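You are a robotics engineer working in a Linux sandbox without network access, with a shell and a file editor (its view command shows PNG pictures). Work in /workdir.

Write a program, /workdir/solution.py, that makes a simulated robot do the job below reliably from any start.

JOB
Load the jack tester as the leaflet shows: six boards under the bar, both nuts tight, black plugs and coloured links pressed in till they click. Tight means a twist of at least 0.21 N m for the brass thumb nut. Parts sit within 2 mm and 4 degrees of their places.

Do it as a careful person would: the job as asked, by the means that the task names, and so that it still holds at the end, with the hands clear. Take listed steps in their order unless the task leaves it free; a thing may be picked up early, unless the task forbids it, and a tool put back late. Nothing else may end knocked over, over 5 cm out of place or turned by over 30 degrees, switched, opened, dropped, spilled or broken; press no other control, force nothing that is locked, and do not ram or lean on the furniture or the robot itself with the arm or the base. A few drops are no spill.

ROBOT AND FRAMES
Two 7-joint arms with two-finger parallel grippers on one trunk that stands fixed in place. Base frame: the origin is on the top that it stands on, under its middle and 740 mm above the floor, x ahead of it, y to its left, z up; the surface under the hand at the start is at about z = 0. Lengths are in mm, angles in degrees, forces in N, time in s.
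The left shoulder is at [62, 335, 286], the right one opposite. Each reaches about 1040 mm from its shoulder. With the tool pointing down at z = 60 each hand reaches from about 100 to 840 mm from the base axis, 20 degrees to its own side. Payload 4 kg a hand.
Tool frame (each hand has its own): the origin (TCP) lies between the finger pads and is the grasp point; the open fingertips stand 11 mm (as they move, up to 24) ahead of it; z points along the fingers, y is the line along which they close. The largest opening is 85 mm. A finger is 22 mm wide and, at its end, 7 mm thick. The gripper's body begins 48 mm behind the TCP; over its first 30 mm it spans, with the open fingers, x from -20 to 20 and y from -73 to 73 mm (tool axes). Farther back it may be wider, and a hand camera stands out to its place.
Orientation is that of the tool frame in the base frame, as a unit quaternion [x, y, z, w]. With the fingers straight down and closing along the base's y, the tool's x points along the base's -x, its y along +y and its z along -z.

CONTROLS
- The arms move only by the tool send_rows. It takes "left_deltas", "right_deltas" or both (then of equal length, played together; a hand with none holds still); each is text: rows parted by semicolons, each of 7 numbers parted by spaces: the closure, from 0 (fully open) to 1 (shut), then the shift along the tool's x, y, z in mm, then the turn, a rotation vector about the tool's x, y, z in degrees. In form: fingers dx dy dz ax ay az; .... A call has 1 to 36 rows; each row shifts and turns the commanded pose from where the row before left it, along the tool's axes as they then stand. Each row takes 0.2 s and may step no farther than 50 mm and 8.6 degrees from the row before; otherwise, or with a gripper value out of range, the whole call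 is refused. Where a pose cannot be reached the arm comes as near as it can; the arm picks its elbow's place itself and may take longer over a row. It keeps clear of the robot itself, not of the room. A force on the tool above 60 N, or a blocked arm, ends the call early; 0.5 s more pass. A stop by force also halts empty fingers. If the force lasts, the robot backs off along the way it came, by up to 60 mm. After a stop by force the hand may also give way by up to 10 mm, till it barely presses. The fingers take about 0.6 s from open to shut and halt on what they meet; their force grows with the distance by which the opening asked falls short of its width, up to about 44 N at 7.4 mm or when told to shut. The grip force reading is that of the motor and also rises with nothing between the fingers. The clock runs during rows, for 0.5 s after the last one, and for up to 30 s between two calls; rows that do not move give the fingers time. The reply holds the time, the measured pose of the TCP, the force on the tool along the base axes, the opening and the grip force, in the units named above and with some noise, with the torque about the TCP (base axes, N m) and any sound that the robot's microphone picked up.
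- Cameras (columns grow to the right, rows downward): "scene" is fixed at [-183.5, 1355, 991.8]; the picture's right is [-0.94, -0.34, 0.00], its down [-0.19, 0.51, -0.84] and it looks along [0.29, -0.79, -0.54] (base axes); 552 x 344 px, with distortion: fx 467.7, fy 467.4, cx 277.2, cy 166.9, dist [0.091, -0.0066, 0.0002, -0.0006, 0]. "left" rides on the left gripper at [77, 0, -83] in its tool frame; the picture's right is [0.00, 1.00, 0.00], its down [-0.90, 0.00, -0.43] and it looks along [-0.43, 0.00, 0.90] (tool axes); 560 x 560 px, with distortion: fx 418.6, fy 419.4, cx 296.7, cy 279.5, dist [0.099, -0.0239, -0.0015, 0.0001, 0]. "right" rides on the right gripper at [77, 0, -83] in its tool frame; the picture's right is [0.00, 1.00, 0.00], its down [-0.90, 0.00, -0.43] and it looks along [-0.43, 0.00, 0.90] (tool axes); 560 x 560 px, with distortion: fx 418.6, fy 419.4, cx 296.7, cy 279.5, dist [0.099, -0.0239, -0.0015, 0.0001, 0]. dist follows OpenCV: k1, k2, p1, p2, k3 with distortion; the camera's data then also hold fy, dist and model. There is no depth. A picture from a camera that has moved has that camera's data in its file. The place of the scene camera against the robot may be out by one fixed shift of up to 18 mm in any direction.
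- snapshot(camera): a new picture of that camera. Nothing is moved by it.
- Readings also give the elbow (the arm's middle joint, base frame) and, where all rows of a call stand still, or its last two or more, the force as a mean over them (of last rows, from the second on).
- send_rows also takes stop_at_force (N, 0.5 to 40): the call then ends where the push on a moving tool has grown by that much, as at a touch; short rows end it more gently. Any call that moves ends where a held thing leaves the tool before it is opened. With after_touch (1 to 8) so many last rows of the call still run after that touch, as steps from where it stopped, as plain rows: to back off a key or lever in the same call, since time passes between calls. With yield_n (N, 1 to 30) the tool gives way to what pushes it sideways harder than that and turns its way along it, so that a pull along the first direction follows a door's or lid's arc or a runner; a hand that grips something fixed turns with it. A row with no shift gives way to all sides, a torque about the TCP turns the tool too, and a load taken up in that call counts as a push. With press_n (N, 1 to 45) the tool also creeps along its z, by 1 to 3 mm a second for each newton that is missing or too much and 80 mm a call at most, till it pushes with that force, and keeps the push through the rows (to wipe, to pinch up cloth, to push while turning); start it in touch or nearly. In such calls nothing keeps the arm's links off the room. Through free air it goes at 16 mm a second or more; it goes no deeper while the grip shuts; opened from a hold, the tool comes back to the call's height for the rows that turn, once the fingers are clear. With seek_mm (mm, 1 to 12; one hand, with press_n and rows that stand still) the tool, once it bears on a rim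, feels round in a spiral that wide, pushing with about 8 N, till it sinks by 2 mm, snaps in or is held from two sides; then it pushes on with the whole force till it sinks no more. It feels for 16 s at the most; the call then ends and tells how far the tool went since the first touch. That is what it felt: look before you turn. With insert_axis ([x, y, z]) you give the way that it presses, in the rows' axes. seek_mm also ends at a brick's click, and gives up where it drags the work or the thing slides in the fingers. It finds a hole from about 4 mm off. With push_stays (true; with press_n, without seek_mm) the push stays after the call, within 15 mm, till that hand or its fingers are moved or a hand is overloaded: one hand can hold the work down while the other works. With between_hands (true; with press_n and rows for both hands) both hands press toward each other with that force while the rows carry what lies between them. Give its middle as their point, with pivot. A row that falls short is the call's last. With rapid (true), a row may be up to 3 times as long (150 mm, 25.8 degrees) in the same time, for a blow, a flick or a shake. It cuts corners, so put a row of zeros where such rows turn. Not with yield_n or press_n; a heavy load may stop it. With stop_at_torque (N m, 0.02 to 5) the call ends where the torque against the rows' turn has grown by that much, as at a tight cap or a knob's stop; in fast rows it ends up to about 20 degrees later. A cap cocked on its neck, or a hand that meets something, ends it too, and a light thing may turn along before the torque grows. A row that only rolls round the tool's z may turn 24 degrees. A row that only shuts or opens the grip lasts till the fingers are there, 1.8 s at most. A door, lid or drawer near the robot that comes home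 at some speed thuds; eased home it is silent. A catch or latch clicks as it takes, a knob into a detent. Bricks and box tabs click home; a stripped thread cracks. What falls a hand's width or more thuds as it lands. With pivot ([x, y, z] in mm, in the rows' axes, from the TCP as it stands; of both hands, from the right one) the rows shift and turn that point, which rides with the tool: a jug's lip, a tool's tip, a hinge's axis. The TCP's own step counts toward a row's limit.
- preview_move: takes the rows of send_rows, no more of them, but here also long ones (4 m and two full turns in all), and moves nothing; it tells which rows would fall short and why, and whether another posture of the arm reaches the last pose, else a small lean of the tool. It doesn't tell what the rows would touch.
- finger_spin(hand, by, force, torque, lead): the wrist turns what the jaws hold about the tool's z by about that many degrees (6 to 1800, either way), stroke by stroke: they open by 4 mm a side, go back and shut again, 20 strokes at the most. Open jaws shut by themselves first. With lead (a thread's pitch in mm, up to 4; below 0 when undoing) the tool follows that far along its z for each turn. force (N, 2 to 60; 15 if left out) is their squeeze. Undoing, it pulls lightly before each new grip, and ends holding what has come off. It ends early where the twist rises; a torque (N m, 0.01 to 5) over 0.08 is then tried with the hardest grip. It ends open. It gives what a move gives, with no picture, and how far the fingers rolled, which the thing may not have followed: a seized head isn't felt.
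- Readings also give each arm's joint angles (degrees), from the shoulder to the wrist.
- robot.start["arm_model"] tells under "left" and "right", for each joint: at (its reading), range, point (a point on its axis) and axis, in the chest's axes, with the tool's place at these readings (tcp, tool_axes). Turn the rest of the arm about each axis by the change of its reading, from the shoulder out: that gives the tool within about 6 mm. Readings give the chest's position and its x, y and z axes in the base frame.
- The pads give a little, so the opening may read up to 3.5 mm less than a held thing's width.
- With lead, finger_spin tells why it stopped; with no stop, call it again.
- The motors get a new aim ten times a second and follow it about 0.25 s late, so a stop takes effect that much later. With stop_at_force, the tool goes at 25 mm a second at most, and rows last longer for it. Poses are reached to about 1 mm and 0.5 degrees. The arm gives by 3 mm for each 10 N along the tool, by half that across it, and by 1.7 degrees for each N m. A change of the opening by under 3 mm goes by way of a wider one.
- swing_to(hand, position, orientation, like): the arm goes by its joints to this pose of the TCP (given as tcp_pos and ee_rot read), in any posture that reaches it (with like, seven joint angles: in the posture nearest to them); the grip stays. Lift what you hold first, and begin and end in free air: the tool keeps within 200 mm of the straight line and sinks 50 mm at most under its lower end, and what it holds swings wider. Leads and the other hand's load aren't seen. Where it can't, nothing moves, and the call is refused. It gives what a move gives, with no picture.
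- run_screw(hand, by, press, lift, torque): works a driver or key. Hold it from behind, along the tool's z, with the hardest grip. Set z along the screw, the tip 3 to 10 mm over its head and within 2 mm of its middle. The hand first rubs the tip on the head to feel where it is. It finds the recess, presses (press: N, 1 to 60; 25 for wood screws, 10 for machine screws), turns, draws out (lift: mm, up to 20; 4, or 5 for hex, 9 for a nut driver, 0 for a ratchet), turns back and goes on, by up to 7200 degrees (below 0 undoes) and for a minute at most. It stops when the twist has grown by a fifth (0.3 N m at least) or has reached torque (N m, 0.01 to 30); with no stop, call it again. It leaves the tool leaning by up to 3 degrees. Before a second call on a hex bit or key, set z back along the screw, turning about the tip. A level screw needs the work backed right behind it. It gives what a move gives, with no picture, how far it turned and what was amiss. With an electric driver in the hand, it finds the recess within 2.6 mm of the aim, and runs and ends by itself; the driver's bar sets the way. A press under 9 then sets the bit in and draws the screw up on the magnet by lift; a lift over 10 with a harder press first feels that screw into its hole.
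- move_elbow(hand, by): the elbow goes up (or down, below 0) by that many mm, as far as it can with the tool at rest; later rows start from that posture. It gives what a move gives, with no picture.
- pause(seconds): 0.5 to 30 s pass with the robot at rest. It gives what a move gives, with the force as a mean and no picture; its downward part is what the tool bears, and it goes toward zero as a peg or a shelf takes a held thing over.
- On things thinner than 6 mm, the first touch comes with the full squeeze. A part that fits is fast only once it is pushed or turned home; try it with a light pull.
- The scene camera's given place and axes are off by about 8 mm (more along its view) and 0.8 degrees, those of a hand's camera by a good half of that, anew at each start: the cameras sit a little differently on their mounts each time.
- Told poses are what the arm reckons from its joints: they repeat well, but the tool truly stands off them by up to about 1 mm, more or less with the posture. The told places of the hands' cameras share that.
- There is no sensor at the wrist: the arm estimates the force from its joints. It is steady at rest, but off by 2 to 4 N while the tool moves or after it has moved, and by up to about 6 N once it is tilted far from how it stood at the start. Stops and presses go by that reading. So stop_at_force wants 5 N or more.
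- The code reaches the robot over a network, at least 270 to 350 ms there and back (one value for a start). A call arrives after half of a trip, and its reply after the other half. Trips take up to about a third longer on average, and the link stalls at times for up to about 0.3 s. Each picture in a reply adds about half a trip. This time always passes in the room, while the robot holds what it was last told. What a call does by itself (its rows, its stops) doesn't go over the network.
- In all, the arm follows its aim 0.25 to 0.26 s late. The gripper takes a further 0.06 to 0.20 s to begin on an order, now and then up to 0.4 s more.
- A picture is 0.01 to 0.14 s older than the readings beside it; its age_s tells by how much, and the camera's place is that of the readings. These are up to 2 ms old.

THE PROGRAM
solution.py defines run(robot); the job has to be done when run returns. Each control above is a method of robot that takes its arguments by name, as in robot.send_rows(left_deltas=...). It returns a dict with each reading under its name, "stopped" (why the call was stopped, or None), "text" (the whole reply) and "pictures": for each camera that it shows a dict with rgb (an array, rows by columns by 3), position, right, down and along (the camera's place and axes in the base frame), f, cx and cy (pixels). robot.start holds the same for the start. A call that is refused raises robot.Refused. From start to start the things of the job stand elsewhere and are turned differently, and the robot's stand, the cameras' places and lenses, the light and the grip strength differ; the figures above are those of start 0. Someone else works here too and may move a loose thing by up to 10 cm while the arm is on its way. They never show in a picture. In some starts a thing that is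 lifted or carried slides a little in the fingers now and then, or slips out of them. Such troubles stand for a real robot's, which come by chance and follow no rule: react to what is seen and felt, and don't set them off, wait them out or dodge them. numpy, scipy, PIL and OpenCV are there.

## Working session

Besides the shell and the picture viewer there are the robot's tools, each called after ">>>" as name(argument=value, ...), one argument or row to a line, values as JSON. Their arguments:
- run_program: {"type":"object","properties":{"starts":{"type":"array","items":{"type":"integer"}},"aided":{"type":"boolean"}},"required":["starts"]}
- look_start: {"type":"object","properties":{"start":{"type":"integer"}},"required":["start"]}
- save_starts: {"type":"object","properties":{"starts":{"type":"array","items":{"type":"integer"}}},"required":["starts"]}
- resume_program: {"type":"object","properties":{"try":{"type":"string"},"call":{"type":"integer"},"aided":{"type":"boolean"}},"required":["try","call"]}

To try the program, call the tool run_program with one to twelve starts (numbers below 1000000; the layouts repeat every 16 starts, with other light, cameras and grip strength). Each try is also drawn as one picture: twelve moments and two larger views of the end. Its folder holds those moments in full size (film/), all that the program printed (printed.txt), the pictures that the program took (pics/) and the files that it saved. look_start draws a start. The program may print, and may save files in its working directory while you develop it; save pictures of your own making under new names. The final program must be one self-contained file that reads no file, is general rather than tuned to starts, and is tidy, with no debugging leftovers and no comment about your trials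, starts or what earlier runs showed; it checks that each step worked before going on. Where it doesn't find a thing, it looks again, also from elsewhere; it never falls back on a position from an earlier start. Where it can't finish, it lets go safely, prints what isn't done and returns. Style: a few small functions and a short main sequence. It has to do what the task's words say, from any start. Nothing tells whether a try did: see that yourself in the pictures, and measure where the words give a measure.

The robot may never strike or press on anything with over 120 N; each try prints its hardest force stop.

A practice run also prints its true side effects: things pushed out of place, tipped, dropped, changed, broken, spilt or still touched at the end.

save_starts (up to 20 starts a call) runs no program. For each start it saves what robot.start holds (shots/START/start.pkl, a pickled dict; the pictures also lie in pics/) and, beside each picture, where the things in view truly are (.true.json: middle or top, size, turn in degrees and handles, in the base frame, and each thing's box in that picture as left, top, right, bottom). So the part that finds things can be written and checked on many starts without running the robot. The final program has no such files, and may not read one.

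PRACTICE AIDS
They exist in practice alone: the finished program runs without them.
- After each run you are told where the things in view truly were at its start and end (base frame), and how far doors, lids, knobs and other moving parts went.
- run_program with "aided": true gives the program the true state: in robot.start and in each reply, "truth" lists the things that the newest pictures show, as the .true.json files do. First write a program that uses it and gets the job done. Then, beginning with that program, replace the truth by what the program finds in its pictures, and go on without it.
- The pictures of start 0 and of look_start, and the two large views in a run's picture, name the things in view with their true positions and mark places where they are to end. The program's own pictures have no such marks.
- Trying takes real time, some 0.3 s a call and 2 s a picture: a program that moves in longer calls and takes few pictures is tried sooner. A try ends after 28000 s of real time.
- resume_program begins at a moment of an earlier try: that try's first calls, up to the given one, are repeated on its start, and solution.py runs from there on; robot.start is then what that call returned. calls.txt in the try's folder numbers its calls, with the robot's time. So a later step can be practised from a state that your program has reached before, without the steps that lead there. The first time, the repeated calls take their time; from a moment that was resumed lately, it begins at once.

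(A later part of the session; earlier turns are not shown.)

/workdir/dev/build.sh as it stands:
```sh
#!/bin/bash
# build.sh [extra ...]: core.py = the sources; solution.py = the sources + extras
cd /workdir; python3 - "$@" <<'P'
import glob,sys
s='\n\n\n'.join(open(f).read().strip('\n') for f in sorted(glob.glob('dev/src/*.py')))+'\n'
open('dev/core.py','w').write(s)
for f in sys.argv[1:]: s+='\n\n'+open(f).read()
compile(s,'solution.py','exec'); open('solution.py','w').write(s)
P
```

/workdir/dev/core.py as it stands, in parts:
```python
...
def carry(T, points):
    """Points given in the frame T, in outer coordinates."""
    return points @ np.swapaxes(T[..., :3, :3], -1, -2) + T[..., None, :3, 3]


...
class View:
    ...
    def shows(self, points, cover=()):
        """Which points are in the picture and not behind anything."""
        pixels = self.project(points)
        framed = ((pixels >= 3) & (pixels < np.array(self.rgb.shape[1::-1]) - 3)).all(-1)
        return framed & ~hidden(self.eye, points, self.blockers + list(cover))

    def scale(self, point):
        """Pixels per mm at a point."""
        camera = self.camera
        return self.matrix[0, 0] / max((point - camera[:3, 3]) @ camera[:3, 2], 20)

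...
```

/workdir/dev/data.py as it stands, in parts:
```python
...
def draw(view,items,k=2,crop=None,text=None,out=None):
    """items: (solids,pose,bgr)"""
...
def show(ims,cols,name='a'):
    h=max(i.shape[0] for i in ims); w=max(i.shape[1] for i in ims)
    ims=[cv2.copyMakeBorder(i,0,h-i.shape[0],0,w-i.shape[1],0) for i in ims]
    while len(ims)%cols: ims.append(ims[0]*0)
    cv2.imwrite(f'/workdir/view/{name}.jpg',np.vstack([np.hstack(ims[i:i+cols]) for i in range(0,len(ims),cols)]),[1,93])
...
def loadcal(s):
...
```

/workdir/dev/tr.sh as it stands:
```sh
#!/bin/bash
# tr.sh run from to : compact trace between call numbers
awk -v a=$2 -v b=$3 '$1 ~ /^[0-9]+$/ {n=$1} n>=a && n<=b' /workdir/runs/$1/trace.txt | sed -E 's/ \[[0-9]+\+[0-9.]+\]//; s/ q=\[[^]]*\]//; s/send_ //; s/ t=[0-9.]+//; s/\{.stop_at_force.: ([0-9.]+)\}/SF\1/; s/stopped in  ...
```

>>> run_program(
  starts=[1],
  aided=true,
)

```text
start 1: the program ran to its end; ended at 49 s after 35 calls; force stops 0; side effects: none; picture: runs/009_start1/film.png
truly, at the start (base frame, mm): jack board middle [473.0, 268.0, 9.0], turned -154.0 degrees; jack board middle [258.0, 270.0, 15.0], turned 169.0 degrees; jack board middle [431.0, 386.0, 9.0], turned 109.0 degrees; jack board middle [172.0, 105.0, 9.0], turned 166.0 degrees; jack board middle [71.0, 153.0, 9.0], turned -20.0 degrees; jack board middle [479.0, 200.0, 9.0], turned 3.0 degrees; clamp bar middle [455.0, -5.0, 21.0], turned -90.0 degrees; brass thumb nut middle [168.0, -131.0, 8.0], turned 55.0 degrees; brass thumb nut middle [183.0, -330.0, 8.0], turned 147.0 degrees; black test plug middle [494.0, -79.0, 8.0], turned -93.0 degrees; black test plug middle [152.0, -6.0, 7.0], turned -111.0 degrees; black test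 plug middle [210.0, -192.0, 7.0], turned -105.0 degrees; black test plug middle [449.0, -277.0, 6.0], turned 1.0 degrees; black test plug middle [480.0, -239.0, 7.0], turned -73.0 degrees; black test plug middle [439.0, -192.0, 7.0], turned -122.0 degrees; red link plug middle [100.0, -253.0, 20.0], turned -134.0 degrees
truly, at the end (base frame, mm): jack board middle [473.0, 268.0, 9.0], turned -154.0 degrees; jack board middle [431.0, 386.0, 9.0], turned 109.0 degrees; jack board middle [172.0, 105.0, 9.0], turned 166.0 degrees; jack board middle [71.0, 153.0, 9.0], turned -20.0 degrees; jack board middle [479.0, 200.0, 9.0], turned 3.0 degrees; clamp bar middle [455.0, -5.0, 21.0], turned -90.0 degrees; brass thumb nut middle [168.0, -131.0, 8.0], turned 55.0 degrees; brass thumb nut middle [183.0, -330.0, 8.0], turned 147.0 degrees; black test plug middle [494.0, -79.0, 8.0], turned -93.0 degrees; black test plug middle [152.0, -6.0, 7.0], turned -111.0 degrees; black test plug middle [210.0, -192.0, 7.0], turned -105.0 degrees; black test plug middle [449.0, -277.0, 6.0], turned 1.0 degrees; black test plug middle [480.0, -239.0, 7.0], turned -73.0 degrees; black test plug middle [439.0, -192.0, 7.0], turned -122.0 degrees; red link plug middle [100.0, -253.0, 20.0], turned -134.0 degrees; yellow link plug middle [234.0, -345.0, 20.0], turned 73.0 degrees
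big (0, 100, 100) [ 0.1   0.4  -0.2   0.11 -0.   -0.  ]
still (0, 0, 0) [0.1 0.1 0.  0.  0.  0. ]
still (0, 0, 0) [ 0.1  0.1 -0.1  0.   0.   0. ]
down (0, 0, 2) [-0.1  0.1  0.1  0.   0.   0. ]
down (0, 0, 2) [-0.2  0.2  0.5  0.   0.   0. ]
down (0, 0, 2) [-0.1  0.2  0.4  0.   0.   0. ]
down (0, 0, 2) [0.  0.  0.6 0.  0.  0. ]
down (0, 0, 2) [0.  0.  0.6 0.  0.  0. ]
down (0, 0, 2) [-0.1  0.1  0.6  0.   0.   0. ]
tiny (0.1, 0, 0) [-0.2  0.1  0.4  0.   0.   0. ]
tiny (0.1, 0, 0) [-0.3  0.1  0.4  0.   0.   0. ]
tiny (0.1, 0, 0) [-0.4  0.1  0.4  0.   0.   0. ]
tiny (0.1, 0, 0) [-0.5  0.1  0.4  0.   0.   0. ]
tiny (0.1, 0, 0) [-0.6  0.1  0.4  0.   0.   0. ]
tiny (0.1, 0, 0) [-0.  -0.7  0.2  0.   0.   0. ]
small (0, 0.4, 0) [ 0.5 -0.2  0.1  0.   0.   0. ]
small (0, 0.4, 0) [-0.2  0.1  0.3  0.   0.   0. ]
small (0, 0.4, 0) [-0.2 -0.3  0.2  0.   0.   0. ]
small (0, 0.4, 0) [0.6 0.1 0.3 0.  0.  0. ]
small (0, 0.4, 0) [ 0.6 -0.4  0.4  0.   0.   0. ]
alt (0, 0, 5) [ 0.6 -0.4  0.   0.   0.   0. ]
alt (0, 0, -5) [-0.  -0.1 -0.1  0.   0.   0. ]
alt (0, 0, 5) [0.1 0.2 0.2 0.  0.  0. ]
alt (0, 0, -5) [ 0.1 -0.  -0.2  0.   0.   0. ]
alt (0, 0, 5) [-0. -0.  0.  0.  0.  0.]
alt (0, 0, -5) [-0.2 -0.   0.2  0.   0.   0. ]
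sf (0, 0, 3) [-0.1  0.1  0.1  0.   0.   0. ]
sf (0, 0, 3) [-0.1  0.1  0.2  0.   0.   0. ]
sf (0, 0, 3) [-0.3 -0.1  0.6  0.   0.   0. ]
sf (0, 0, 3) [-0.4 -0.  -0.2  0.   0.   0. ]
sf (0, 0, 3) [0.4 0.4 0.  0.  0.  0. ]
1 (1, 0, 0) [ 0.1 -0.6 -0.3  0.   0.   0. ]
1 (1, 0, 0) [-0.2  0.3 -0.1  0.   0.   0. ]
1 (1, 0, 0) [-0.3 -0.4 -0.1  0.   0.   0. ]
1 (1, 0, 0) [-0.1 -0.1 -0.2  0.   0.   0. ]
```

```bash
cd /workdir/dev && df -h /workdir /tmp | cat; du -sh /workdir/runs; cat t_plan.py both.sh; cat /workdir/runs/008_start1/calls.txt | sed -n '1,12p' | cut -c1-150; ls /workdir/runs/008_start1/pics | head -12; ./tr.sh 008_start1 210 222 300
```

```text
Filesystem      Size  Used Avail Use% Mounted on
/dev/vda        252G  2.4G   79G   3% /
/dev/vda        252G  2.4G   79G   3% /
948M	/workdir/runs
from data import *
import os
for s in map(int,sys.argv[2:]):
    cell=loadcal(s); cell.fit_leaflets([v for v in cell.views if v.tag!='close'])
    f=f'/tmp/parts{s}.pkl'; K={k.name:k for k in KINDS}
    if not os.path.exists(f):
        cell.find_parts(cell.views[::-1]); pickle.dump([(p.kind.name,p.pose,p.score) for p in cell.parts],open(f,'wb'))
    cell.parts=[Part(K[n],P,sc) for n,P,sc in pickle.load(open(f,'rb'))]
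    seats=seats_on(cell.tester); o=[]; t0=time.time()
    for seat in seats:
        c=[p for p in cell.parts if p.kind is seat.kind and not p.seated]
        if not c: o.append(seat.kind.name[:2]+'?'); cell.parts.append(Part(seat.kind,seat.poses[0],seated=True)); continue
        p=max(c,key=lambda p:p.score); g=best_grip(cell,p,seat,cell.obstacles(p))
        if g:
            _,Q,j=placing(cell,g.arm,p,inv(g.tool)@p.pose,g.width+8,seat,g.joints); U=Q@inv(p.pose)@g.tool
            o.append(f"{p.kind.name[:2]}{g.arm.side[0].upper()}{angle_between(g.tool[:3,2],-Z):.0f}/{np.sign(U[2,0])*angle_between(U[:3,2],-Z):.0f}")
        else: o.append(f"[{p.kind.name[:3]} {(p.pose-cell.tester)[:3,3].round().astype(int).tolist()} t{tilt(p):.0f} n{len(free_grips(p,cell.obstacles(p),1))}]")
        p.pose=seat.poses[0]; p.seated=True
    print(s,'%.0fs'%(time.time()-t0),*o)
cd /workdir; dev/build.sh; cd dev; export OMP_NUM_THREADS=1; python3 $1 a 0 2 3 7 9 10 > /tmp/a.txt 2>&1 & python3 $1 b 11 12 13 14 15 >/tmp/b.txt 2>&1; wait; tail -12 /tmp/a.txt; grep -q Traceback /tmp/a.txt || tail -12 /tmp/b.txt
1 2.3 s send_rows
2 2.7 s snapshot
3 4.7 s send_rows
4 5.0 s snapshot
5 8.7 s send_rows
6 14.8 s swing_to
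7 17.2 s send_rows
8 17.6 s snapshot
9 22.2 s send_rows
10 22.5 s snapshot
11 24.9 s send_rows
12 25.3 s snapshot
000_left.json
000_left.png
000_right.json
000_right.png
000_scene.json
000_scene.png
002_left.json
002_left.png
004_left.json
004_left.png
010_left.json
010_left.png
210 l n=16  p=[296.2,137.2,124.8] F=[0.8,0.3,-0.4] gap=27.6/42.2 
211 l n=4  p=[298.0,136.6,99.5] F=[1.0,1.3,-0.3] gap=27.6/43.1 
212 snaps l
      # in hand [-0.4 -0.   0.1  0.   0.7  0. ] score 0.74
      # tester off [-0.46, 0.23, 0.05, 0.0, 0.0, 0.02]
      # part off [ 0.6  0.1 16.3 -0.3 -0.6  0.2]
213 l n=2  p=[298.2,136.5,97.3] F=[0.9,0.9,-0.3] gap=27.6/43.1 
      # part off [ 0.6  0.  14.2 -0.3  0.2 -0.2]
214 l n=13 SF6 p=[297.8,136.2,91.4] F=[1.7,1.7,0.6] gap=27.6/42.8 STOP8
      # part off [ 0.3 -0.1  8.3  0.1 -0.2 -0.2]
215 l n=3  p=[297.8,136.2,91.4] F=[2.0,1.8,0.7] gap=27.6/42.6 
      # part off [ 0.3 -0.1  8.3  0.1 -0.2 -0.3]
216 finge l {'by': 1800,'force': 15,'torque': 0.3,'lead': 1.25} p=[296.8,137.7,88.2] F=[0.3,0.6,-0.7] gap=41.6/0.0 fingers rolled: 940.0 | strokes: 6
      # part off [  0.2  -0.2   5.    0.6  -1.1 140.3]
217 finge l {'by': 1800,'force': 15,'torque': 0.3,'lead': 1.25} p=[296.8,136.5,85.6] F=[0.7,0.8,-0.7] gap=41.6/0.1 fingers rolled: 900.0 | strokes: 6
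      # part off [  0.4  -1.4   2.4  -0.2  -1.6 139.8]
218 finge l {'by': 1800,'force': 15,'torque': 0.3,'lead': 1.25} p=[296.6,136.9,85.1] F=[0.4,0.3,-1.0] gap=41.6/0.0 fingers rolled: 342.0 | strokes: 4 | stopped: the twist at the wrist rose to the torque asked for
      # part off [   1.1   -0.5    2.     0.9    0.6 -163.8]
219 snaps l
220 l n=1  p=[296.8,137.0,85.1] F=[-0.1,0.1,-0.8] gap=36.4/0.1 
221 l n=6  p=[295.4,136.6,155.1] F=[-0.2,0.2,-1.0] gap=36.4/0.0 
222 l n=1  p=[295.4,136.5,154.9] F=[-0.5,0.2,-1.2] gap=85.2/0.1 
```

```bash
cd /workdir/dev && time bash both.sh t_plan.py 2>&1 | cut -c1-420
```

```text
0 1s boL11/-0 boL0/-0 boR0/-0 boL14/-15 boR3/15 boL0/-0 [bar [171, -55, 7] t10 n0] nuR0/-0 [nut [-110, -199, 14] t90 n43] [plu [-97, -102, 7] t90 n6] [plu [98, -49, 7] t90 n12] [plu [-226, -42, 7] t90 n32] plR30/60 plL30/60 plL45/45 blL30/30 yeL32/30 reL40/30
2 1s boL0/-0 boL0/-0 boL9/-0 boL0/-0 boR15/-15 boR0/-0 baR0/-0 nuR1/-0 nuR6/-0 [plu [121, -337, 6] t90 n22] plR30/60 plL30/60 [plu [-37, -345, 6] t90 n38] [plu [217, -270, 7] t90 n24] plL30/60 blR15/15 yeR15/15 [red [93, -168, 6] t90 n0]
3 1s boL0/-0 boL0/-0 boL0/-0 boR0/-0 boR0/-0 boL0/-0 baR0/-0 nuR6/-0 nuR0/-0 [plu [-113, -98, 7] t90 n46] plR6/30 plL7/45 plR45/-45 plR30/60 plR45/-45 blR3/-0 yeR16/15 reL17/15
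7 1s boL0/-0 boL10/-0 boL0/-0 boR0/-0 boR0/-0 boR15/-15 baL0/-0 [nut [-135, -331, 7] t0 n132] nuL44/-0 [plu [68, -180, 6] t90 n0] plR30/60 [plu [-155, 36, 6] t90 n60] [plu [-185, -94, 6] t90 n52] plL31/60 [plu [181, -65, 7] t90 n20] [blu [89, -335, 16] t104 n4] yeR15/15 reL17/15
9 1s boL0/-0 boR15/15 boL12/-0 boR0/-0 boL29/15 bo? baL4/-0 nuL0/-0 nuL0/-0 plR32/60 plR47/45 plR32/60 [plu [268, -293, 8] t92 n66] [plu [-240, -121, 7] t91 n16] plL35/-0 blL15/15 yeR51/-45 reL16/15
10 1s boL1/-0 boL0/-0 boR0/-0 boR15/15 boR0/-0 boL2/-0 baR0/-0 nuL0/-0 nuR14/-0 plR6/30 plL30/-60 plL31/60 plL12/15 [plu [-60, -344, 6] t90 n18] [plu [40, -358, 6] t90 n4] blL0/-0 yeR13/15 reL30/30
11 2s boL30/-30 boL7/15 boL15/15 boL19/-0 boR30/30 boL1/-0 [bar [170, -162, 7] t12 n0] nuL0/-0 nuR13/-0 plL22/60 [plu [-90, -106, 6] t90 n0] [plu [127, -168, 6] t90 n40] plL45/45 [plu [-38, -180, 6] t90 n0] plR17/15 blR1/-0 yeR24/45 [red [-122, -234, 9] t89 n18]
12 1s boL0/-0 boL0/-0 boL0/-0 boL0/-0 boR15/15 boL1/-0 baL0/-0 nuL0/-0 [nut [-116, -220, 7] t0 n40] [plu [-122, 13, 6] t90 n40] plR30/60 plR30/60 [plu [137, -248, 7] t90 n33] [plu [178, 1, 6] t90 n16] plL33/60 blR0/-0 yeL15/15 reR16/15
13 1s boL0/-0 boL0/-0 boL11/-0 boL1/-0 boL15/15 boL15/15 baL15/-15 [nut [-36, -181, 14] t90 n0] nuR0/-0 [plu [-86, -377, 18] t90 n43] [plu [301, -201, 5] t91 n8] plL30/60 plR45/45 plR51/-0 [plu [-204, -230, 6] t90 n51] blR15/15 yeL27/30 reL15/15
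14 1s boL0/-0 boL0/-0 boL0/-0 boL0/-0 boL0/-0 bo? baL0/-0 [nut [-106, -276, 11] t43 n86] [nut [-49, -336, 7] t4 n3] [plu [68, -177, 6] t90 n22] plL30/-60 plR30/60 [plu [-253, -272, 6] t90 n15] plR29/30 plR30/60 [blu [90, -7, 20] t2 n0] yeR44/45 reL32/45
15 1s boR0/-0 boL1/-0 boR16/15 boL16/15 boR31/30 boL0/-0 baL0/-0 [nut [117, -293, 10] t40 n104] nuL6/-0 [plu [-116, -266, 6] t90 n29] plL30/60 [plu [128, -194, 6] t91 n24] plL31/60 plL31/60 [plu [-190, -82, 8] t91 n24] blL14/15 yeL16/30 reL15/15
real	0m9.704s
user	0m17.210s
sys	0m0.577s
```

```bash
cd /workdir/dev && cat > t_hard.py <<'E'
from data import *
ims=[]
for s,p,r in [(0,(171,-55,7),190),(11,(170,-162,7),190),(13,(-36,-181,14),60),(7,(68,-180,6),60),(11,(-90,-106,6),60),(11,(-38,-180,6),60),(14,(90,-7,20),60),(2,(93,-168,6),60),(14,(-49,-336,7),60),(7,(89,-335,16),60),(13,(-86,-377,18),60),(10,(40,-358,6),60)]:
    cell=loadcal(s); P=carry(cell.tester,np.array([p],float))[0]
    vs=[v for v in cell.views if v.shows(P[None]+8*Z,cell.fixtures)[0]]
    if r>100: vs=[v for v in vs if v.shows(P+np.array([[0,120,0],[0,-120,0]])).all()] or vs
    v=max(vs,key=lambda v:v.scale(P))
    ims.append(draw(v,[],2,(P,r),f'{s} {p}',390))
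show(ims,4)
E
python3 t_hard.py
```

```text
(no output)
```

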